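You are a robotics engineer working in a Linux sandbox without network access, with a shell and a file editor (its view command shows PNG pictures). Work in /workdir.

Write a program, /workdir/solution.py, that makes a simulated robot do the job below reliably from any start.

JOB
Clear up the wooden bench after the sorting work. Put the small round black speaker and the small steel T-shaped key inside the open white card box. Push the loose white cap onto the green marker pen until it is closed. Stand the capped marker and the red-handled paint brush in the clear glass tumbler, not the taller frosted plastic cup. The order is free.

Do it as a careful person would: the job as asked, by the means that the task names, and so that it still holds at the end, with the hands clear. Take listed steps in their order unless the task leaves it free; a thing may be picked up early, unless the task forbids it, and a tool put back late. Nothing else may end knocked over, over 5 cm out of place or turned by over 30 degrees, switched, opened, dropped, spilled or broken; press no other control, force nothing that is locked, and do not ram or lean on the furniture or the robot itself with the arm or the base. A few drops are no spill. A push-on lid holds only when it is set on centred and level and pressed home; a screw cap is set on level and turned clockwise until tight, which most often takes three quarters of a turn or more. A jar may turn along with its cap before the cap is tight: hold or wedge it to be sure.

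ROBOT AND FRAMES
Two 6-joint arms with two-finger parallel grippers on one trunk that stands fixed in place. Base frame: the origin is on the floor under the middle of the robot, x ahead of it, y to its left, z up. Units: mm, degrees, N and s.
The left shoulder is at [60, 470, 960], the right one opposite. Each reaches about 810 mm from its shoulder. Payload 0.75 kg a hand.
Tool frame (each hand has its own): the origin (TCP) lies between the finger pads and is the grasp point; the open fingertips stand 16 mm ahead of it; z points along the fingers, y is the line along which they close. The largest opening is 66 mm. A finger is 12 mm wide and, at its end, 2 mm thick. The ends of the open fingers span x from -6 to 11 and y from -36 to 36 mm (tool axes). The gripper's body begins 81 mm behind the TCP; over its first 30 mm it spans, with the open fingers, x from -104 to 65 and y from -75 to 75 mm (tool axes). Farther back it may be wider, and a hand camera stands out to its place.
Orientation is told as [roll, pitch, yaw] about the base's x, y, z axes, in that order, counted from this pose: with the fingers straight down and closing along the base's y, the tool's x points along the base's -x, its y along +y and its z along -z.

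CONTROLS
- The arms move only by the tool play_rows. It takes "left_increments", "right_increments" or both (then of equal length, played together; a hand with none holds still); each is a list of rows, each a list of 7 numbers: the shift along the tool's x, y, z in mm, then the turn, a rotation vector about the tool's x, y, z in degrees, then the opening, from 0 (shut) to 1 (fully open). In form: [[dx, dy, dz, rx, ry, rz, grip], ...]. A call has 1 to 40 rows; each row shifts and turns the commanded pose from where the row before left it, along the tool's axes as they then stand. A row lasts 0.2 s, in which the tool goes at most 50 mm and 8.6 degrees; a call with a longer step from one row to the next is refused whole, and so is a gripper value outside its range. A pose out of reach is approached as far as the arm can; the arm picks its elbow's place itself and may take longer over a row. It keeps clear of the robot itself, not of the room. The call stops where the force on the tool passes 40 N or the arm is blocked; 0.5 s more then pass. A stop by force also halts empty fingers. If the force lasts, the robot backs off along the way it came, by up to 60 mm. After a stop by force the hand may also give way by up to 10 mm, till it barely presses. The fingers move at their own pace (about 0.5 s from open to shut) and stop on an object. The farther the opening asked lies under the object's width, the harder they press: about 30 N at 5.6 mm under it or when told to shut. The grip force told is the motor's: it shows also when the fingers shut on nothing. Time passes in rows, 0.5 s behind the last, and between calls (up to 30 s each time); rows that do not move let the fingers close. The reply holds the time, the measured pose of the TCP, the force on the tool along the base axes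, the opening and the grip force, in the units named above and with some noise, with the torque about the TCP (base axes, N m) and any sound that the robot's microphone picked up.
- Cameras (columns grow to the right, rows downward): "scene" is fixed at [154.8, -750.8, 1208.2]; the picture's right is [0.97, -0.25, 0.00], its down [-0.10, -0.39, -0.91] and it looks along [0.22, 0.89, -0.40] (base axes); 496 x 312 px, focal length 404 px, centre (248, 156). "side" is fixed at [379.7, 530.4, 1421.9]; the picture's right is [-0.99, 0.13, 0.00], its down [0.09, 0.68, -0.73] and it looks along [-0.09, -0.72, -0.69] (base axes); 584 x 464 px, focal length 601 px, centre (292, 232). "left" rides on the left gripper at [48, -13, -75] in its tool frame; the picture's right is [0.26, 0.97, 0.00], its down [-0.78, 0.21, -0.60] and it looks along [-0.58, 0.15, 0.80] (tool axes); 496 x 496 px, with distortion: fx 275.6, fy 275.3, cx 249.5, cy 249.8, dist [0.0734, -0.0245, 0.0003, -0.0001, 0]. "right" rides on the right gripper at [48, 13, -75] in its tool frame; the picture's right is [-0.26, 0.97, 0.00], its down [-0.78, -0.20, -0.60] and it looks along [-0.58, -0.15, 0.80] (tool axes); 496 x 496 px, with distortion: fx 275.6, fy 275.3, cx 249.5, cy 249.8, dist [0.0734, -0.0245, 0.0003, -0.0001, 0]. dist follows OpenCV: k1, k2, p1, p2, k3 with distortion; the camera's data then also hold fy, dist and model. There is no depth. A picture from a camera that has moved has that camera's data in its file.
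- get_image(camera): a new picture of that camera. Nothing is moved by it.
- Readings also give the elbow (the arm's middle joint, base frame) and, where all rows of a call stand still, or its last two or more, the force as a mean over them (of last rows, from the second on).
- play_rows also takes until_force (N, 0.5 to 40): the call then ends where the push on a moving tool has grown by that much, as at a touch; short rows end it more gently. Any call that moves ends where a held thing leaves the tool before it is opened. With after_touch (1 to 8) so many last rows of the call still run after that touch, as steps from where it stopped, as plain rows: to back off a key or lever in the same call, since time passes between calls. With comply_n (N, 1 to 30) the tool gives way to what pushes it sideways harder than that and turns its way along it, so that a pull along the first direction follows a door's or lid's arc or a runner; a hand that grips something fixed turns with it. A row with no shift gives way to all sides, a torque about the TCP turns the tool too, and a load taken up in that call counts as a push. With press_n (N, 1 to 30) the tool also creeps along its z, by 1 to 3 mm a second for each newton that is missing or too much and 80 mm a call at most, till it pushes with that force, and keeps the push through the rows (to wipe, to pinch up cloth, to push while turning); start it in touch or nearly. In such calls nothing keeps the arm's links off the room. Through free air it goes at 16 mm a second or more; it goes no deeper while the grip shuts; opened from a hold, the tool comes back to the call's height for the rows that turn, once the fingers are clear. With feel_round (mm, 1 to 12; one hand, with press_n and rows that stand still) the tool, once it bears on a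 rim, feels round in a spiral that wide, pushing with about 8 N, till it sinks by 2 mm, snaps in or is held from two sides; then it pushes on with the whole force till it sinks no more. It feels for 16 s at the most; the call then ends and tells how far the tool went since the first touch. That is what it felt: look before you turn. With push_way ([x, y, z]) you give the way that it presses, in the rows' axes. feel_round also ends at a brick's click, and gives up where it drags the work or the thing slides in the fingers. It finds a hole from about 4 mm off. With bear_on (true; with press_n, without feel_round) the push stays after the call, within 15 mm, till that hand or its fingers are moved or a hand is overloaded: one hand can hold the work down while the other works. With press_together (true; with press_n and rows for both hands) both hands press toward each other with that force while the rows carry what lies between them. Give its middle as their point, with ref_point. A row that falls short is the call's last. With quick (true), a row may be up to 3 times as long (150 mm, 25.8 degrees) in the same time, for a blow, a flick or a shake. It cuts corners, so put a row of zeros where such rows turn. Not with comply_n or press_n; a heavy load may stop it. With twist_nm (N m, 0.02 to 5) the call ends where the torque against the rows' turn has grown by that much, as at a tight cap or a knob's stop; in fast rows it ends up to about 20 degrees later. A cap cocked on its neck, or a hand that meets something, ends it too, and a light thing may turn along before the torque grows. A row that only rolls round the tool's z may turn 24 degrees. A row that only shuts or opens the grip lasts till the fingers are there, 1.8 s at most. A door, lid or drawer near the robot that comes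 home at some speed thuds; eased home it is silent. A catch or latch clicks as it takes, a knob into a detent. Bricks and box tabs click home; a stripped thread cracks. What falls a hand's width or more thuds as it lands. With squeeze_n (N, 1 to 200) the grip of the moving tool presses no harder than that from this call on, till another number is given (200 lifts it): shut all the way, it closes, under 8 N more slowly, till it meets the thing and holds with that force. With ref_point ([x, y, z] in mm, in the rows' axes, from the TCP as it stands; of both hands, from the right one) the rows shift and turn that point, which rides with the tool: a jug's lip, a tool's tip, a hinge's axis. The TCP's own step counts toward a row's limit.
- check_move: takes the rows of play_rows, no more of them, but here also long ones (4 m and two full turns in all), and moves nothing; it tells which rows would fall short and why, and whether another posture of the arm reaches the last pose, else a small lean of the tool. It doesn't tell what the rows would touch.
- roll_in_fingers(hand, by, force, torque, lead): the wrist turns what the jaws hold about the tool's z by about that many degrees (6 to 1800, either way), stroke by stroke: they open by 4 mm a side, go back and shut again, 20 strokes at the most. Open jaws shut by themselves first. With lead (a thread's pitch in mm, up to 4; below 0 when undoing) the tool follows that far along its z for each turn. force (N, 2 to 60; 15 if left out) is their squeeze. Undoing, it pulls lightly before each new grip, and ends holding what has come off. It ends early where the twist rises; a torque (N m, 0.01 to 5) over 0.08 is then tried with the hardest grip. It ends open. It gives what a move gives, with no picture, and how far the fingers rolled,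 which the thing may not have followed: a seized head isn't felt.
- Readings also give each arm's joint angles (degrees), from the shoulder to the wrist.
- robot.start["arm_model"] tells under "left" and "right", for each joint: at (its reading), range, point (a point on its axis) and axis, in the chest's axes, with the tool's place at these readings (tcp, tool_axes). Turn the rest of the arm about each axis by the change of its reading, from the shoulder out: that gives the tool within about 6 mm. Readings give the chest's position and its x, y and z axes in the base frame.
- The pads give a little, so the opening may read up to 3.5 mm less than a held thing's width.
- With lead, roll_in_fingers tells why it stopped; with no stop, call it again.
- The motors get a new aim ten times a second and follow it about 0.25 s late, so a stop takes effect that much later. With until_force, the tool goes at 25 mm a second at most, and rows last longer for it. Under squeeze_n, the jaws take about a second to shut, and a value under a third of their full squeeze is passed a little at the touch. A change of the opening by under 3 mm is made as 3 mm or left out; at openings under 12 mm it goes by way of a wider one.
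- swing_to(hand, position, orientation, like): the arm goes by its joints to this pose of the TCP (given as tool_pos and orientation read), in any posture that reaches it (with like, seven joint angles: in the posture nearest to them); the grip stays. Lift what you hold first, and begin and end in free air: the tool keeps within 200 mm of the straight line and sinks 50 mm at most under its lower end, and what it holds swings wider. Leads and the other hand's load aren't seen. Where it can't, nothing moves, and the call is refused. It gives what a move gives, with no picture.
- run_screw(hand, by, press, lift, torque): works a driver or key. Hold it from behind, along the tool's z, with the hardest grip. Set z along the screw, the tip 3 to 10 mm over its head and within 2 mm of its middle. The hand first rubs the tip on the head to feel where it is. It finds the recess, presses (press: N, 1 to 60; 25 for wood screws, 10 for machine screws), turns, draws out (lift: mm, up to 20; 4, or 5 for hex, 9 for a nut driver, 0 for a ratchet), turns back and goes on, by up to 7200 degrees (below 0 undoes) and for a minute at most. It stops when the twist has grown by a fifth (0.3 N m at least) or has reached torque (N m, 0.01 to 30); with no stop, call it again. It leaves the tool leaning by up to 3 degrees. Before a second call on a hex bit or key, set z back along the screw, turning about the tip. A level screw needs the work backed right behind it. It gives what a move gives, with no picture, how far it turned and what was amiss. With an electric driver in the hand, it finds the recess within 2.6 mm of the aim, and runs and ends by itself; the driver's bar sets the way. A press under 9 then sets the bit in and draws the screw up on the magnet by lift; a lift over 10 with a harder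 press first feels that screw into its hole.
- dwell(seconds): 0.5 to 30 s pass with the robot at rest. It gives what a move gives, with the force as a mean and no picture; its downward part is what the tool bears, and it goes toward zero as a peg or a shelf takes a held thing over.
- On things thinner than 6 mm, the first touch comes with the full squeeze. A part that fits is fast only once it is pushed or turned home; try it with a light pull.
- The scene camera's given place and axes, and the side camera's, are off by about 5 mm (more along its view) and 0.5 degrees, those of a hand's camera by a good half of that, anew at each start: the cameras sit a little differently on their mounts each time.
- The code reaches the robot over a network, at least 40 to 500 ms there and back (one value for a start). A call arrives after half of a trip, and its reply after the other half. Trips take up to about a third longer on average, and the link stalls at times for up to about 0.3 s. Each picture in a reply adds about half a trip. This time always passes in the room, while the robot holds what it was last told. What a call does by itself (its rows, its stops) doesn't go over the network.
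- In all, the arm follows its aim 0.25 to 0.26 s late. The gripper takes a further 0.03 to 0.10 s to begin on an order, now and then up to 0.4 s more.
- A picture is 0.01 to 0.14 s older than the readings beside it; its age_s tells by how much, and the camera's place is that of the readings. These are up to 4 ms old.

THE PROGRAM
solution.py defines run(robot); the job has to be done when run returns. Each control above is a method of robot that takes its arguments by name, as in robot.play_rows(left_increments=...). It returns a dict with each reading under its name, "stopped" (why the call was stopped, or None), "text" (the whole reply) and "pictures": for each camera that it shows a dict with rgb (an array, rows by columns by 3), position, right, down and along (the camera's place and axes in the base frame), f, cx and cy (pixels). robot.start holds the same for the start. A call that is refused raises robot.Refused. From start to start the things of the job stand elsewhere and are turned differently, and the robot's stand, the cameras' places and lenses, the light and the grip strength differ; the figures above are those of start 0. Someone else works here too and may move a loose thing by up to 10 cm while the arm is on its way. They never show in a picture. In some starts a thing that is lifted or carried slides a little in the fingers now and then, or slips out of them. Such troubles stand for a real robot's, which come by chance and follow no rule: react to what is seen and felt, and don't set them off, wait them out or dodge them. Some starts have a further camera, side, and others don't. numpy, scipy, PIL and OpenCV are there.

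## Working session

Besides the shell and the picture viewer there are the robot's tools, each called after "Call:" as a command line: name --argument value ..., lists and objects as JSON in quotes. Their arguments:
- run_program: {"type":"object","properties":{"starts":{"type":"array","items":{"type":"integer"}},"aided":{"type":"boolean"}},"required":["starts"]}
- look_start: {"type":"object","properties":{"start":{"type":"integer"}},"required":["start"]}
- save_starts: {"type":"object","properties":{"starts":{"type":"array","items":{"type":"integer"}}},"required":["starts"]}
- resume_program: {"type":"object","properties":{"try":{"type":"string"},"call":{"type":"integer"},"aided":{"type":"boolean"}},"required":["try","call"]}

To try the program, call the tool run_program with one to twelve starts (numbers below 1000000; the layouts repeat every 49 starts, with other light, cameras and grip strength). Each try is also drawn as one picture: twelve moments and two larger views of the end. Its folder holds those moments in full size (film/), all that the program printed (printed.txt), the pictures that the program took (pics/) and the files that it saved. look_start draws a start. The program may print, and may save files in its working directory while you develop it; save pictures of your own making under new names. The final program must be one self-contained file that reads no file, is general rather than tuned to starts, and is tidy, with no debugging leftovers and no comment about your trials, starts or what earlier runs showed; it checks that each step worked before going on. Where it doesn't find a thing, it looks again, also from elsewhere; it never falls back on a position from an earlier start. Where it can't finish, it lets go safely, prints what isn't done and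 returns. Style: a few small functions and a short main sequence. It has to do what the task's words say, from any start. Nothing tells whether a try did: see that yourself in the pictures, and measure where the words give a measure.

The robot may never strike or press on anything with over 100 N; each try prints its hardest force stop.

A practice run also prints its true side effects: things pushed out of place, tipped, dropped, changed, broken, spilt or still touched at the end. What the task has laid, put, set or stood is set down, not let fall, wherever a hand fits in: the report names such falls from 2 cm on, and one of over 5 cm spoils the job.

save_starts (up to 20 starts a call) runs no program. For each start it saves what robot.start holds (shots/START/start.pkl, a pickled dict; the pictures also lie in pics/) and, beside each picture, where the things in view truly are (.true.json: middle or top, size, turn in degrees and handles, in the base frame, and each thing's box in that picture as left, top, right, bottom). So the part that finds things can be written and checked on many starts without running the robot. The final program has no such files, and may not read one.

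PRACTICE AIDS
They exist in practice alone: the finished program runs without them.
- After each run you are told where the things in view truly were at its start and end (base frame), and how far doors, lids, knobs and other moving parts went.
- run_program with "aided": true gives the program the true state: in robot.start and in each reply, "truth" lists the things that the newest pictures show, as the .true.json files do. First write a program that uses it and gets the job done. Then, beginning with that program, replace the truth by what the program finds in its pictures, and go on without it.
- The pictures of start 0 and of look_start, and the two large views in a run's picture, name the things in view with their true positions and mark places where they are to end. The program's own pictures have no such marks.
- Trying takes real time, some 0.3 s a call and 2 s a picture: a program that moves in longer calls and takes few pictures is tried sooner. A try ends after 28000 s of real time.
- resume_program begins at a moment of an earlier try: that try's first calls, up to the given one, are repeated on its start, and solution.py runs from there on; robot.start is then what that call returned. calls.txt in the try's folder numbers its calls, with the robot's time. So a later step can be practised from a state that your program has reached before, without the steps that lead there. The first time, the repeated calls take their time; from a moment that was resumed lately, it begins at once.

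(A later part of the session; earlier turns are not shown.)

View /workdir/v/p.png

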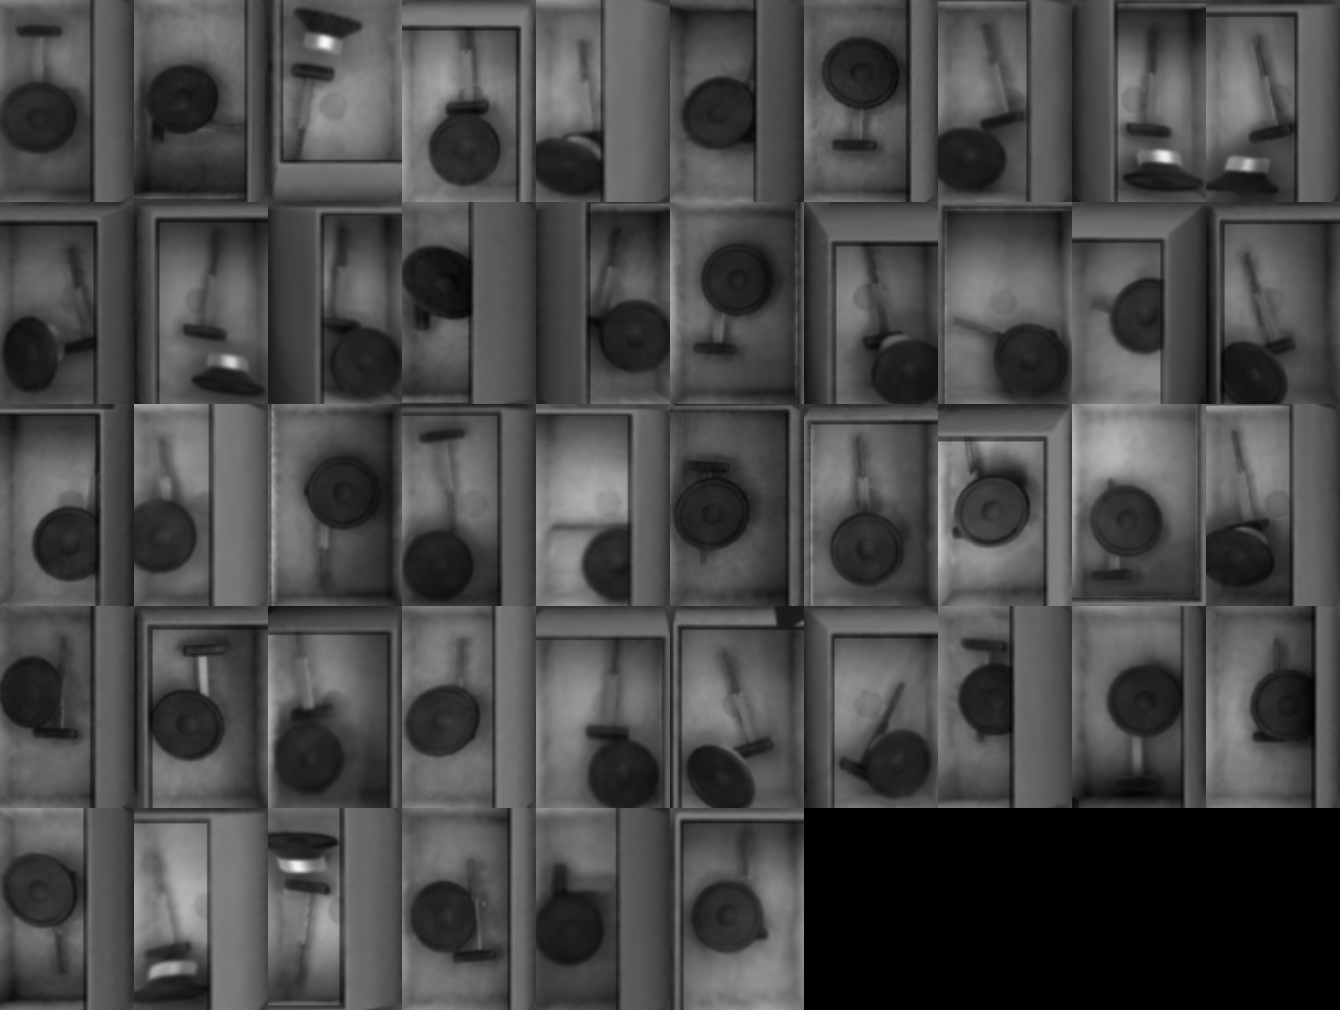

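```bash
cd /workdir && ls src dev old/c8 && wc -l src/* && md5sum solution.py old/c8/final_a.py && cat src/g_pick.py
```

```text
dev:
an1.py
an2.py
an3.py
an4.py
an5.py
an6.py
an7.py
ba.py
creep.py
dims.py
err1.py
exp2.py
exp3.py
exp4.py
exp5.py
exp6.py
exp7.py
exp8.py
explib.py
fit.py
fit2.py
fl.py
force_push.py
inj_cfg.py
inject.py
joint.py
kin.py
logger.py
meas.py
meas2.py
meas3.py
meas4.py
mk_in.py
multi.py
off.py
only_brush.py
only_cap.py
only_spk.py
pics.py
probe.py
res.py
sfm.py
slips.py
t_box.py
t_brush.py
t_cal.py
t_clut.py
t_clut2.py
t_dry.py
t_elbow.py
t_find.py
t_hold.py
t_in.py
t_in2.py
t_in3.py
t_in4.py
t_in5.py
t_in6.py
t_in7.py
t_joint.py
t_joint2.py
t_key.py
t_key2.py
t_key3.py
t_map.py
t_mc.py
t_path.py
t_path2.py
t_plan.py
t_push.py
t_push2.py
t_spk.py
tab.py
unused.py

old/c8:
final_a.py
src

src:
a_kin.py
b_arm.py
c_view.py
d_things.py
e_find.py
f_room.py
g_pick.py
h_mate.py
z_main.py
  150 src/a_kin.py
  168 src/b_arm.py
  182 src/c_view.py
  108 src/d_things.py
  199 src/e_find.py
  200 src/f_room.py
  441 src/g_pick.py
  219 src/h_mate.py
  119 src/z_main.py
 1786 total
ca4c2af27a963b4334c3f99ea1a2e978  solution.py
ca4c2af27a963b4334c3f99ea1a2e978  old/c8/final_a.py
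# ---------------------------------------------------------------- finding things

LEAST_SUPPORT = {"marker": 0.6, "capped marker": 0.6, "brush": 0.5, "box": 0.45, "tumbler": 0.55,
                 "cup": 0.33, "speaker": 0.75, "cap": 0.65, "key": 0.58}


def identify(room, thing, chart):
    """Puts the thing where it fits the chart best; tells whether it fits anywhere.

    Once it has been picked up, it may lie across something else, and what the survey showed
    elsewhere can only be a look-alike.
    """
    found = []
    for rest in thing.rests:
        for guess, likeness in chart.candidates(thing, rest):
            views = best_views(chart.views, thing, guess)
            at, support = fit_on_bench(thing, guess, views, 3)
            if thing.taken_from is not None and support < LEAST_SUPPORT[thing.name]:
                at, support = fit_on_bench(thing, shift(0, 0, 5) @ at, views, 3, tipping=4)
            points = apply(at, thing.samples)
            apart = all(np.mean(other.distance(points) < 6) < 0.25 for other in room.standing([thing]))
            if thing.taken_from is not None and gap(at, thing.taken_from)[0] > 15:
                support -= fit_on_bench(thing, at, best_views(room.survey, thing, at), 1)[1] / 2
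            if apart and support > LEAST_SUPPORT[thing.name]:
                found.append((at, likeness * support ** 2))
    note("id", thing.name, [round(float(f[1]), 2) for f in sorted(found, key=lambda pair: -pair[1])[:3]])
    if found:
        room.relocate(thing, best_fit(found)[0])
    return bool(found)


def look_at(room, target, reach, slant, earlier=()):
    """A view of the target by the nearer arm, from another side than the earlier views; or None."""
    arm = min(room.arms, key=lambda arm: np.linalg.norm(arm.base[:3, 3] - target) + 300 * bool(arm.load))
    room.park(arm.other)
    postures = room.viewpoints(arm, target, reach + 70 * bool(arm.load), slant)
    if not postures:
        return None
    eyes = [apply(arm.tool_at(q), CAMERA_PLACE) for q in postures]
    novelty = cdist(eyes, [view.eye for view in earlier]).min(1) if earlier else 0
    room.travel(arm, postures[np.argmax(novelty - 0.6 * cdist(postures, [arm.q])[:, 0])])
    return room.picture(arm)


def search(room, thing):
    """Looks for a thing around the place where it was last, then all along the bench."""
    rounds = [[[room.wall * across, along, 0] for along in range(-330, 331, 110) for across in (0.25, 0.6)]]
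    last = thing.last_pose if thing.pose is None else thing.pose
    if last is not None:
        rounds.insert(0, [[np.clip(last[0, 3] + across, 30, room.wall - 80), last[1, 3] + along, 0]
                          for across, along in ((0, 0), (0, 70), (60, 0), (0, -70), (-60, 0))])
    for targets in rounds:
        views = [look_at(room, target, 230, (0, 25)) for target in targets]
        if identify(room, thing, Chart([view for view in views if view], room.wall)):
            return
    thing.pose, thing.last_pose = None, last
    raise Trouble(f"the {thing.name} is not to be seen")


def is_there(room, thing, view):
    """Whether the view fits the thing near its pose, which it then makes exact; true if out of view."""
    telling = thing.points[thing.points[:, 2] >= thing.rim - 1] if isinstance(thing, Vessel) else thing.points
    if view.shows(apply(thing.pose, telling)).mean() < 0.2:
        note("unseen", thing.name)
        return True
    fits = [fit_on_bench(thing, thing.pose, [view], spread) for spread in (2, 2, 5, 10)]
    at, support = max(fits, key=lambda pair: pair[1] - 0.005 * gap(pair[0], thing.pose)[0])
    note("look", thing.name, round(support, 2), np.round(gap(at, thing.pose), 1))
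    if support > 0.85 * LEAST_SUPPORT[thing.name]:
        room.relocate(thing, at)
    return support > 0.85 * LEAST_SUPPORT[thing.name]


def confirm(room, thing, view):
    if not is_there(room, thing, view):
        search(room, thing)
        raise Trouble(f"the {thing.name} was not where it had been seen")


def fit_load(arm, view):
    """Where the held thing truly is, for it may have slid or turned in the fingers."""
    fits, pads = [], arm.tool @ shift(0, 0, 8)
    for pivot, slid in itertools.product((0, -15, 15, -30, 30), (0, 0, -8, 8, -16, 16)):
        guess = pads @ turn(Y, pivot) @ inv(pads) @ arm.held_at @ shift(0, 0, slid)
        at, support = fit(arm.load, guess, [view], arm.tool, [2, 0.7, 2, 0.7, 4, 0.7])
        fits.append(((at, support), support - (0.03 - 0.028 * support) * sum(gap(at, arm.held_at))))
        if len(fits) >= 2 and best_fit(fits)[1] > 0.75:
            break
    at, support = best_fit(fits)[0]
    note("load", arm.load.name, round(support, 2), np.round(gap(at, arm.held_at), 1), len(fits))
    if support < 0.3:
        raise Trouble(f"the {arm.load.name} is not made out in the {arm.name} hand")
    return at


def dark_spots(box, view):
    """Cells just above the box's floor, in its frame, and how much darker each is than the card around it."""
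    height, eye = box.floor + 6, apply(inv(box.pose), view.eye)
    cells = np.stack(np.meshgrid(*(np.arange(-half, half + 1, CELL) for half in box.inner), [height],
                                 indexing="ij"), -1)[:, :, 0]
    tones, free = view.sample(view.project(apply(box.pose, cells)))
    at_rim = cells + (eye - cells) * (box.rim - height) / (eye[2] - height)
    seen = free & (np.abs(at_rim[..., :2]) < box.inner - 2).all(-1)
    light = np.where(seen, tones[..., 0], np.median(tones[seen, 0]) if seen.any() else 0)
    return cells, seen * np.min([cv2.morphologyEx(light, cv2.MORPH_BLACKHAT, np.ones(line))
                                 for line in ((1, 25), (25, 1))], axis=0)


def lying_in(thing, box, views):
    """The pose in the box at which the last view shows a spot most like the thing's dark part, and how like."""
    cells, spots = dark_spots(box, views[-1])
    found = []
    for rest, angle in itertools.product(thing.rests, range(0, thing.turns, 10)):
        at = turn(Z, angle) @ rest
        scores = cv2.filter2D(spots, -1, stencil(thing, at, "dark"), borderType=cv2.BORDER_CONSTANT)
        place = cells.reshape(-1, 3)[scores.argmax()]
        found.append((box.pose @ shift(*place[:2], box.floor) @ at, scores.max()))
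    return best_fit([(at, score * box.takes(thing, at)) for at, score in found])


def leaning_in(thing, tumbler, views):
    """The pose in the tumbler at which the views show the thing's red or green parts, and how clearly."""
    parts = [part for part in thing.parts if part.ink in ("red", "green")]
    axis, sign = np.vstack([np.linspace(*part.rings.mean(1), 4) for part in parts]), 1 - 2 * (parts[0].ink == "green")

    def leaning(x, y, *tilt):
        return tumbler.pose @ shift(x, y, tumbler.floor) @ turn([*tilt, 0]) @ shift(0, 0, -thing.points[:, 2].min())

    def tints(at):
        reds = np.array([view.sample(view.project(apply(at, [axis])))[0][0, :, 1] for view in views])
        return np.clip(2 * sign * (reds - 0.1) - 0.5, 0, 1).mean(1)

    bounds = [(-25, 25), (-25, 25), (-40, 40), (-40, 40)]
    guesses = [leaning(*cheapest(lambda values: -100 * np.sqrt(tints(leaning(*values))).mean(), bounds, "see")[0])
               for _ in range(3)]
    at = best_fit([(at, tints(at).mean()) for at in guesses])[0]
    fits = [(at @ turn(Z, spin), 0) for spin in range(0, 180, 30)]
    for _ in range(2):
        fits = [fit(thing, at, views, at, [3, 3, 3, 4, 4, 10]) for at, _ in fits]
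    at = best_fit(fits)[0]
    return at, np.sort(tints(at))[-2:].min() * (len(views) > 1) * tumbler.takes(thing, at)


def look_inside(room, thing, vessel):
    """Looks into the vessel from several sides till the thing is made out there."""
    make_out, slant = (leaning_in, (28, 48)) if vessel.name == "tumbler" else (lying_in, (0, 25))
    views = []
    for _ in range(5):
        view = look_at(room, vessel.middle, 130, slant, views)
        if view and is_there(room, vessel, view):
            views.append(view)
            at, likeness = make_out(thing, vessel, views)
            note("inside", thing.name, round(likeness, 2), thing.foot(inv(vessel.pose) @ at).round())
            if likeness > 0.4:
                thing.pose = at
                return


def locate(room, thing, vessel=None):
    """Finds a thing whose place is unknown; it may be in the vessel if it was last near that."""
    if thing.pose is None and not room.holder(thing):
        if vessel and thing.last_pose is not None and np.hypot(*(thing.last_pose - vessel.pose)[:2, 3]) < 100:
            look_inside(room, thing, vessel)
        if thing.pose is None:
            search(room, thing)
        room.lean_zone.pose = None


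# ---------------------------------------------------------------- planning

def cheapest(cost, bounds, what, cramped=None):
    """The values within the bounds at which the cost is least, and that cost."""
    for size in (10, 20):
        found = optimize.differential_evolution(cost, bounds, strategy="randtobest1bin", popsize=size,
                                                maxiter=30, tol=0.02, atol=0.2, polish=False, seed=RANDOM)
        if found.fun < 500:
            note(what, found.x.round(), round(found.fun, 1))
            return found.x, found.fun
    raise Trouble(f"no way to {what}", cramped)


def strain(room, arm, tools, margin, opening=None, touching=()):
    """A cost for these tool poses: near 0 if all are easy and free, over 500 if one cannot be taken."""
    costs = []
    for tool in tools:
        q = arm.joints(tool)
        if q is None:
            return 5000 + np.linalg.norm(apply(tool, -WRIST_TO_TCP * Z) - arm.base[:3, 3])
        excess = np.maximum(JOINT_LOW - q, q - JOINT_HIGH)
        spare = room.clearance(arm, q, opening, ("other arm", *touching)) - margin
        fault = max(-spare, 0) + np.maximum(excess + 3, 0).sum()
        unease = np.maximum(excess + [0, 10, 18, 60, 20, 45], 0) @ [0, 0.1, 0.2, 0.03, 0.1, 0.03]
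        costs.append(500 * (fault > 0) + 5 * fault + unease + 0.08 * max(10 - spare, 0) ** 2)
    return max(costs)


# ---------------------------------------------------------------- picking up

HOVER, PLAY = 75, 24  # how far back a hand waits, and how much wider than the thing it opens
GRIPS = {  # best and farthest place along the thing's z, most sideways lean, its z in the hand if it lies
    "key": (8, 9, 4, None), "speaker": (13.4, 13.6, 4, None), "brush": (27, 38, 8, [0.94, 0, -0.34]),
    "marker": (-14, -15, 15, [-1, 0, 0]), "capped marker": (52, 45, 15, [0.87, 0, -0.5]),
    "cap": (26, 27, 6, [0.79, 0, -0.61])}


def is_lying(at):
    return abs(at[2, 2]) < 0.7


def grip_pose(thing, along, heading, tilt, sideways):
    """A tool pose from which the fingers close on the thing; a lying one sets the heading."""
    if is_lying(thing.pose):
        heading = heading_of(thing.pose) + 180 * (heading > 180)
    tool = (shift(apply(thing.pose, along * Z)) @ turn(Z, heading) @ turn(X, sideways) @ turn(Y, tilt)
            @ FINGERS_DOWN @ shift(-1, 0, -1))
    half = thing.width(along) / 2 + 8
    tips = apply(tool, list(itertools.product((-6, 11), (-half, half), [FINGERTIPS])))
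    sunk = max(0, (0.3 if thing.name == "key" else 2.5) - tips[:, 2].min())
    return tool @ shift(0, 0, sunk / tool[2, 2])


def plan_grip(room, arm, thing, headings=(0, 360), offset=0):
    best, farthest, most, way = GRIPS[thing.name]

    def cost(values):
        along, _, slant, sideways = values
        tool = grip_pose(thing, *values)
        if way and is_lying(thing.pose):
            slant = np.degrees(np.arcsin(thing.pose[:3, 2] @ tool[:3, 2]) - np.arcsin(way[2]))
            slant = abs(slant) + 100 * (way[0] * thing.pose[:3, 2] @ tool[:3, 0] < 0)
        return (strain(room, arm, [tool, tool @ shift(0, 0, -30)], 4, thing.width(along) + PLAY, ("bench", thing))
                + strain(room, arm, [tool @ shift(0, 0, -HOVER)], 0, FULL_OPENING)
                + 0.3 * abs(slant) + 0.3 * abs(sideways) + 0.1 * abs(along - offset - best))

    places = np.sort([best, farthest]) + offset
    return cheapest(cost, [places, headings, (-42, 42), (-most, most)], f"take the {thing.name}", thing)


def reach_for(arm, tool):
    """Lowers the open fingers to the grip and a little beyond, so that they do not stop short."""
    arm.glide(tool @ shift(0, 0, -14), 15)
    arm.glide(tool @ shift(0, 0, -4), 4)
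    arm.settle(tool @ shift(0, 0, -4), 1.2)
    for _ in range(2):
        if (inv(tool) @ arm.tool)[2, 3] < -0.5:
            arm.glide(tool @ shift(0, 0, 2), 3)


def close_on(arm, thing, at, along):
    """Shuts the fingers at that place along the thing; they must stop at about its width."""
    width = thing.width(along)
    arm.grip(0)
    note("width", arm.width, round(width, 1))
    if not 0.8 * width - 2 < arm.width < width + 6:
        arm.glide(arm.tool @ shift(0, 0, -5), 3)
        arm.grip(width + PLAY)
        raise Trouble(f"the fingers missed the {thing.name}")
    hold = inv(arm.tool) @ at
    thing.hold = shift(0, -apply(hold, along * Z)[1], 0) @ hold
    arm.load, arm.failures = thing, 0


def pick(room, arm, thing, values):
    """Looks at the thing from close by, grips it, lifts it and sees how it hangs."""
    room.park(arm.other)
    arm.opening = FULL_OPENING
    room.travel(arm, arm.solve(grip_pose(thing, *values) @ shift(0, 0, -HOVER)))
    confirm(room, thing, room.picture(arm))
    arm.opening = thing.width(values[0]) + PLAY
    reach_for(arm, grip_pose(thing, *values))
    note("at", (inv(grip_pose(thing, *values)) @ arm.tool)[:3, 3].round(1))
    close_on(arm, thing, thing.pose, values[0])
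    thing.pose, thing.taken_from = None, thing.pose
    room.rise(arm)
    thing.hold = inv(arm.tool) @ fit_load(arm, room.picture(arm))


# ---------------------------------------------------------------- pushing a thing out of a tight place

def stroke(thing, heading, behind, length, spin, *tilt):
    """The first and last tool pose of a push through the thing's middle, and how far the thing goes."""
    way = turn(Z, heading)[:3, 0]
    ray = thing.middle * [1, 1, 0] + 3 * Z - np.outer(np.arange(100), way)
    edge = ray[np.nonzero(thing.distance(ray) < 6)[0].max(initial=0)] * [1, 1, 0]
    tool = turn([*tilt, 0]) @ turn(Z, spin) @ FINGERS_DOWN @ shift(0, 0, -FINGERTIPS)
    tool = shift(edge + (1 - apply(tool, FINGER_EDGES)[:, 2].min()) * Z) @ tool
    return shift(-behind * way) @ tool, shift(length * way) @ tool, length * way


def plan_push(room, arm, thing):
    """A stroke that leaves the thing on the bench, clear of the others and nearer to both arms."""
    def cost(values):
        first, last, run = stroke(thing, *values)
        passed = apply(thing.pose, thing.samples) + np.linspace(0.15 * run, run, 8)[:, None]
        near = np.min([other.distance(passed.reshape(-1, 3)) for other in room.standing([thing])], axis=0)
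        depths = np.r_[passed[-1, :, 0], apply(first, FINGERTIPS * Z)[0]]
        fault = max(0, 4 - near.min(), 12 - depths.min(), depths.max() + 15 - room.wall)
        cramp, end = np.maximum(70 - near[-len(thing.samples):], 0).mean(), thing.middle + run
        graze = max(20 - room.clutter.query(passed[1::3, :, :2], distance_upper_bound=20)[0].min(), 0)
        return (500 * (fault > 0) + 5 * fault + cramp + 0.1 * abs(end[1]) + 0.4 * max(end[0] - 140, 0)
                + 0.1 * graze ** 2 + 0.2 * np.hypot(*values[4:]) + 0.05 * values[2]
                + strain(room, arm, [first @ shift(0, 0, -HOVER)], 0, FULL_OPENING)
                + strain(room, arm, [first @ shift(0, 0, -30), first], 2, 0, ("bench",))
                + strain(room, arm, [shift(-run / 2) @ last, last], 2, 0, ("bench", thing)))

    bounds = [(0, 360), (0, 15), (20, 100), (0, 360), (-35, 35), (-35, 35)]
    return cheapest(cost, bounds, f"push the {thing.name} clear")[0]


def push_clear(room, arm, thing):
    """Pushes the thing along the bench with shut fingertips, and finds it again."""
    values = plan_push(room, arm, thing)
    room.park(arm.other)
    room.travel(arm, arm.solve(stroke(thing, *values)[0] @ shift(0, 0, -HOVER)))
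    confirm(room, thing, room.picture(arm))
    first, last, run = stroke(thing, *values)
    arm.grip(0)
    reach_for(arm, first)
    thing.last_pose, thing.pose = shift(run) @ thing.pose, None
    arm.glide(last, 4)
    arm.glide(shift(12 * Z - 6 * unit(run)) @ arm.tool, 4)
    room.rise(arm)
    arm.grip(FULL_OPENING)
    search(room, thing)


# ---------------------------------------------------------------- putting down

def release_opening(thing, vessel):
    return thing.width(GRIPS[thing.name][0]) + (20 if vessel.name == "tumbler" else 4 + 2 * (thing.name == "key"))


def put_pose(thing, vessel, fall, x, y, heading, *tilt):
    """The tool pose with the thing fall above the floor and x, y off midway between the walls.

    Gives also the room that the thing and the fingers leave to the walls.
    """
    upright = pose(axes=thing.hold[:3, :3].T) if vessel.name == "tumbler" else FINGERS_DOWN
    spin = turn([*tilt, 0]) @ turn(Z, heading) @ upright
    load = apply(spin @ thing.hold, thing.samples)
    hand = apply(spin, FINGER_EDGES + np.sign(FINGER_EDGES) * [0, release_opening(thing, vessel) / 2, 0])
    points, lowest = np.vstack([load, hand]), load[:, 2].min()
    inside = points[points[:, 2] - lowest < max(vessel.rim - vessel.floor - fall + 1, 16)]
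    place = np.r_[[x, y] - (inside.min(0) + inside.max(0))[:2] / 2, vessel.floor + fall - lowest]
    return vessel.pose @ shift(place) @ spin, vessel.room_left(inside + place)


def way_in(thing, vessel, values, count):
    """Tool poses from clear above the rim down to where the thing is let go."""
    top = max(vessel.rim + 22, 55) - vessel.floor
    return [put_pose(thing, vessel, fall, *values[1:])[0] for fall in np.linspace(top, values[0], count)]


def plan_put(room, arm, vessel):
    thing, standing = arm.load, vessel.name == "tumbler"
    shut, opened = thing.width(GRIPS[thing.name][0]), release_opening(thing, vessel)

    def cost(values):
        tools, spare = way_in(thing, vessel, values, 4), put_pose(thing, vessel, *values)[1]
        tilt = np.hypot(*values[4:])
        if standing:
            wish = values[0] + 0.7 * (abs(tilt - 9) + 18 - values[1:3] @ unit(values[:3:-1] * [1, -1]))
        else:
            drop = apply(tools[-1] @ thing.hold, thing.centre)[2] - thing.half.min() - vessel.floor
            wish = 0.04 * drop ** 2 + 0.1 * tilt
        if vessel.name == "bench":
            wish += 0.1 * sum(gap(tools[-1] @ thing.hold, thing.taken_from))
        way = [strain(room, arm, some, 0, opening, ("bench",))
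               for some, opening in ((tools[1:], shut), (tools[2:], opened))]
        return (wish + 500 * (spare < 2.5) + max(7 - spare, 0) ** 2 + max(way)
                + strain(room, arm, tools[:1], 0, opened))

    falls, tilt = ((2, 12), 20) if standing else ((3, 36), 42)
    return cheapest(cost, [falls, (-20, 20), (-20, 20), (0, 360), (-tilt, tilt), (-tilt, tilt)],
                    f"put the {thing.name} in the {vessel.name}")


def hover_over(room, arm, vessel):
    """Takes the load over the vessel and looks at both; plans anew while they are not as expected."""
    room.park(arm.other)
    for _ in range(3):
        values = plan_put(room, arm, vessel)[0]
        planned = way_in(arm.load, vessel, values, 2)
        room.travel(arm, arm.solve(planned[0]))
        view = room.picture(arm)
        confirm(room, vessel, view)
        arm.load.hold = inv(arm.tool) @ fit_load(arm, view)
        tool, spare = put_pose(arm.load, vessel, *values)
        in_reach = all(arm.solve(stop) is not None for stop in way_in(arm.load, vessel, values, 3))
        if in_reach and spare > 2 and max(gap(tool, planned[1])) < 12:
            return values
    raise Trouble(f"the {arm.load.name} does not stay put in the hand")


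def lower(arm, tools):
    """Goes down through the poses in stages; tells whether nothing was in the way."""
    arm.glide(tools[0], 6)
    arm.glide(tools[2], 6)
    for stage in np.array_split(tools[3:], 3):
        stopped = arm.follow([arm.joints(tool) for tool in stage])
        note("put", (arm.tool - stage[-1])[:3, 3].round(1))
        if stopped or arm.tool[2, 3] > stage[-1][2, 3] + 9:
            return False
    return True


def draw_out(arm, tools):
    """Goes back up through those of the poses that lie above the tool."""
    arm.follow([arm.q] + [arm.joints(tool) for tool in tools[::-1] if tool[2, 3] > arm.tool[2, 3]])


def put(room, arm, vessel):
    """Lowers the load into the vessel, makes sure that it is inside, and lets go."""
    thing = arm.load
    tools = way_in(thing, vessel, hover_over(room, arm, vessel), 16)
    if not (lower(arm, tools) and is_there(room, vessel, room.picture(arm))):
        draw_out(arm, tools)
        raise Trouble(f"the {thing.name} did not go into the {vessel.name}")
    arm.unload()
    arm.grip(max(release_opening(thing, vessel), arm.width + 7))
    if vessel.name == "tumbler":
        room.lean_zone.pose = vessel.pose
        arm.glide(arm.tool @ shift(0, 0, -40), 8)
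        arm.glide(shift(0, 0, 235 - arm.tool[2, 3]) @ arm.tool, 15)
    else:
        draw_out(arm, tools)


def lay_down(room, arm):
    """Sets the load down on the bench near where it was taken from."""
    thing, bench = arm.load, Vessel("bench", [Part(None, 0, 0, 1)], 180, 0, (120, 120))
    bench.pose = shift(max(thing.taken_from[0, 3], 50), thing.taken_from[1, 3], 0)
    room.park(arm.other)
    tools = way_in(thing, bench, plan_put(room, arm, bench)[0], 10)
    room.travel(arm, arm.solve(tools[0]))
    lower(arm, tools)
    arm.unload()
    arm.grip(arm.width + 20)
    room.rise(arm)
```

```bash
cd /workdir && diff old/c8/src/g_pick.py src/g_pick.py; for f in a_kin b_arm c_view d_things e_find f_room h_mate z_main; do diff old/c8/src/$f.py src/$f.py > /dev/null || echo "$f differs"; done; cat dev/t_in2.py; cat dev/mk_in.py; ls /tmp/ins | wc -l
```

```text
96,115c96,141
< def settled(thing, vessel, spread):
<     """A pose, drawn at random, in which the thing may have come to rest in the vessel."""
<     last = inv(vessel.pose) @ thing.last_pose
<     if vessel.name == "tumbler":
<         at = lean(RANDOM.uniform(0, 2 * spread)) @ last
<     else:
<         at = turn(Z, heading_of(last) + 90 + RANDOM.normal(0, 2 * spread)) @ RANDOM.choice(thing.rests)
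<     place = np.r_[thing.foot(last)[:2] + RANDOM.normal(0, spread, 2), vessel.floor]
<     while vessel.room_left(place[None]) < 8:
<         place[:2] *= 0.9
<     return vessel.pose @ shift(place - thing.foot(at)) @ at
< 
< 
< def fit_inside(thing, vessel, views):
<     """The pose in the vessel that fits the views best, and how well it does."""
<     guesses = [settled(thing, vessel, spread) for spread in np.linspace(2, 20, 40)]
<     best = best_fit(fit(thing, at, views, shift(apply(at, thing.centre)), [4, 4, 2, 6, 6, 8]) for at in guesses)
<     for _ in range(8):
<         best = best_fit([best, fit(thing, best[0], views, best[0], [3, 3, 3, 4, 4, 15])])
<     return best
---
> def dark_spots(box, view):
>     """Cells just above the box's floor, in its frame, and how much darker each is than the card around it."""
>     height, eye = box.floor + 6, apply(inv(box.pose), view.eye)
>     cells = np.stack(np.meshgrid(*(np.arange(-half, half + 1, CELL) for half in box.inner), [height],
>                                  indexing="ij"), -1)[:, :, 0]
>     tones, free = view.sample(view.project(apply(box.pose, cells)))
>     at_rim = cells + (eye - cells) * (box.rim - height) / (eye[2] - height)
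>     seen = free & (np.abs(at_rim[..., :2]) < box.inner - 2).all(-1)
>     light = np.where(seen, tones[..., 0], np.median(tones[seen, 0]) if seen.any() else 0)
>     return cells, seen * np.min([cv2.morphologyEx(light, cv2.MORPH_BLACKHAT, np.ones(line))
>                                  for line in ((1, 25), (25, 1))], axis=0)
> 
> 
> def lying_in(thing, box, views):
>     """The pose in the box at which the last view shows a spot most like the thing's dark part, and how like."""
>     cells, spots = dark_spots(box, views[-1])
>     found = []
>     for rest, angle in itertools.product(thing.rests, range(0, thing.turns, 10)):
>         at = turn(Z, angle) @ rest
>         scores = cv2.filter2D(spots, -1, stencil(thing, at, "dark"), borderType=cv2.BORDER_CONSTANT)
>         place = cells.reshape(-1, 3)[scores.argmax()]
>         found.append((box.pose @ shift(*place[:2], box.floor) @ at, scores.max()))
>     return best_fit([(at, score * box.takes(thing, at)) for at, score in found])
> 
> 
> def leaning_in(thing, tumbler, views):
>     """The pose in the tumbler at which the views show the thing's red or green parts, and how clearly."""
>     parts = [part for part in thing.parts if part.ink in ("red", "green")]
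>     axis, sign = np.vstack([np.linspace(*part.rings.mean(1), 4) for part in parts]), 1 - 2 * (parts[0].ink == "green")
> 
>     def leaning(x, y, *tilt):
>         return tumbler.pose @ shift(x, y, tumbler.floor) @ turn([*tilt, 0]) @ shift(0, 0, -thing.points[:, 2].min())
> 
>     def tints(at):
>         reds = np.array([view.sample(view.project(apply(at, [axis])))[0][0, :, 1] for view in views])
>         return np.clip(2 * sign * (reds - 0.1) - 0.5, 0, 1).mean(1)
> 
>     bounds = [(-25, 25), (-25, 25), (-40, 40), (-40, 40)]
>     guesses = [leaning(*cheapest(lambda values: -100 * np.sqrt(tints(leaning(*values))).mean(), bounds, "see")[0])
>                for _ in range(3)]
>     at = best_fit([(at, tints(at).mean()) for at in guesses])[0]
>     fits = [(at @ turn(Z, spin), 0) for spin in range(0, 180, 30)]
>     for _ in range(2):
>         fits = [fit(thing, at, views, at, [3, 3, 3, 4, 4, 10]) for at, _ in fits]
>     at = best_fit(fits)[0]
>     return at, np.sort(tints(at))[-2:].min() * (len(views) > 1) * tumbler.takes(thing, at)
120,122c146,149
<     views, standing = [], vessel.name == "tumbler"
<     for _ in range(4):
<         view = look_at(room, vessel.middle, 130, (28, 48) if standing else (0, 25), views)
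---
>     make_out, slant = (leaning_in, (28, 48)) if vessel.name == "tumbler" else (lying_in, (0, 25))
>     views = []
>     for _ in range(5):
>         view = look_at(room, vessel.middle, 130, slant, views)
125,128c152,154
<         if len(views) > standing:
<             at, support = fit_inside(thing, vessel, views[-1 - standing:])
<             note("inside", thing.name, round(support, 2), thing.foot(inv(vessel.pose) @ at).round(), round(np.degrees(np.arccos(abs(at[2, 2])))))
<             if support > 0.7 * LEAST_SUPPORT[thing.name]:
---
>             at, likeness = make_out(thing, vessel, views)
>             note("inside", thing.name, round(likeness, 2), thing.foot(inv(vessel.pose) @ at).round())
>             if likeness > 0.4:
272a299
>         graze = max(20 - room.clutter.query(passed[1::3, :, :2], distance_upper_bound=20)[0].min(), 0)
274c301
<                 + 0.2 * np.hypot(*values[4:]) + 0.05 * values[2]
---
>                 + 0.1 * graze ** 2 + 0.2 * np.hypot(*values[4:]) + 0.05 * values[2]
a_kin differs
d_things differs
e_find differs
f_room differs
z_main differs
exec(open('dev/off.py').read())
def note(*a): pass
if os.environ.get('PATCH'): exec(open(os.environ['PATCH']).read())
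TH={t.name.replace(' ','_'):t for t in make_things()}
def cases(name,files=None):
    th=TH[name];ve=TH['box' if name in('key','speaker') else 'tumbler']
    for f in files or sorted(glob.glob('/tmp/ins/*.pkl')):
        rec=pickle.load(open(f,'rb'))
        for kind in('pos','neg'):
            if name not in rec[kind]: continue
            views,ve.pose=rec[kind][name][:2]
            for v in views: v.tones=cv2.GaussianBlur(np.log(v.rgb+np.float32(12))@TONE_AXES,(0,0),.7)
            foot=rec['pos'][name][2] if name in rec['pos'] else np.zeros(3)
            at=turn(Z,RANDOM.uniform(0,360))@(th.rests[0] if ve.name=='box' else turn(Y,9))
            th.last_pose=ve.pose@shift(np.r_[foot[:2]*.7,ve.floor]-th.foot(at))@at
            yield rec['run'],kind,th,ve,views
def per_ink(th,at,views):
    rows,runs,inks,seen=edge_evidence(th,at,views,at,3)
    if not len(inks): return {}
    rows=np.vstack(rows);m=rows[:,4:9].max(1)
    return {k:(round(float((m[inks==k]>.22).mean()),2),round(float(np.percentile(m[inks==k],30)),2)) for k in sorted(set(map(str,inks)))}
class Rm(dict): wall=306
if __name__=='__main__' and len(sys.argv)>1:
  for name in sys.argv[1:]:
    R=dict(pos=[],neg=[]);out=[];t0=time.time()
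    for run,kind,th,ve,views in cases(name,sorted(glob.glob('/tmp/ins/*.pkl'))[::int(os.environ.get('STEP',1))]):
        vs=views[-1:] if ve.name=='box' else views[:2]
        at,su=(lying_in if ve.name=='box' else leaning_in)(th,ve,vs)
        R[kind].append(su)
        if at is not None: out.append((run,kind,at,su,per_ink(th,at,vs)))
    pickle.dump(out,open('/tmp/res_%s%s.pkl'%(name,os.environ.get('TAG','')),'wb'))
    for k in R: print(name,k,np.sort(R[k]).round(2),flush=True)
    print(round((time.time()-t0)/len(R['pos'])/2,1),'s each')
exec(open('dev/off.py').read())
def note(*a): pass
D=[]
for run in sorted(glob.glob('runs/02[78]_start*')+glob.glob('runs/03[34]_*'))[int(sys.argv[1])::2]:
    N=[l.replace('capped marker','capped_marker').replace('[',' ').replace(']',' ').split() for l in open(run+'/notes.txt')]
    room=getroom(run);T=pickle.load(open(run+'/things.pkl','rb'));V={v.call:v for v in room.survey}
    first=int(N[0][0]);room.robot.start={}
    for a in room.arms: a.robot=None
    for t in room.things: t.pose=T[t.name][0]
    rec=dict(run=run[5:].replace('start',''),wall=room.wall,pos={},neg={},start={n:p[0] for n,p in T.items()})
    for name,vn in (('key','box'),('speaker','box'),('capped_marker','tumbler'),('brush','tumbler')):
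        ins=[l for l in N if l[1:3]==['inside',name]];ve=room[vn]
        if not ins or ve.pose is None: continue
        if name in('key','capped_marker'):
            sv=[v for c,v in V.items() if c<=first];bv=best_views(sv,ve,ve.pose)
            if vn=='box': bv=sorted(sv,key=lambda v:-v.shows(apply(ve.pose,ve.samples)).mean()**3*unit(v.eye-ve.middle)[2]**4/np.linalg.norm(v.eye-ve.middle))[:3]
            rec['neg'][name]=(bv[-3:],ve.pose)
        cs=sorted({int(l[0]) for l in ins}|({max(c for c in V if c<int(ins[0][0]))} if vn=='tumbler' else set()))
        views=[V[c] for c in cs]
        if not all([is_there(room,ve,v) for v in views]): print('moved',run,name);continue
        rec['pos'][name]=(views,ve.pose,np.array(ins[-1][4:7],float),[float(l[3]) for l in ins])
    for a,b in (('speaker','key'),('brush','capped_marker')):
        if b in rec['pos']: rec['neg'][a]=rec['pos'][b][:2]
    for v in V.values(): v.tones=None
    pickle.dump(rec,open('/tmp/ins/%s.pkl'%rec['run'],'wb'))
46
```

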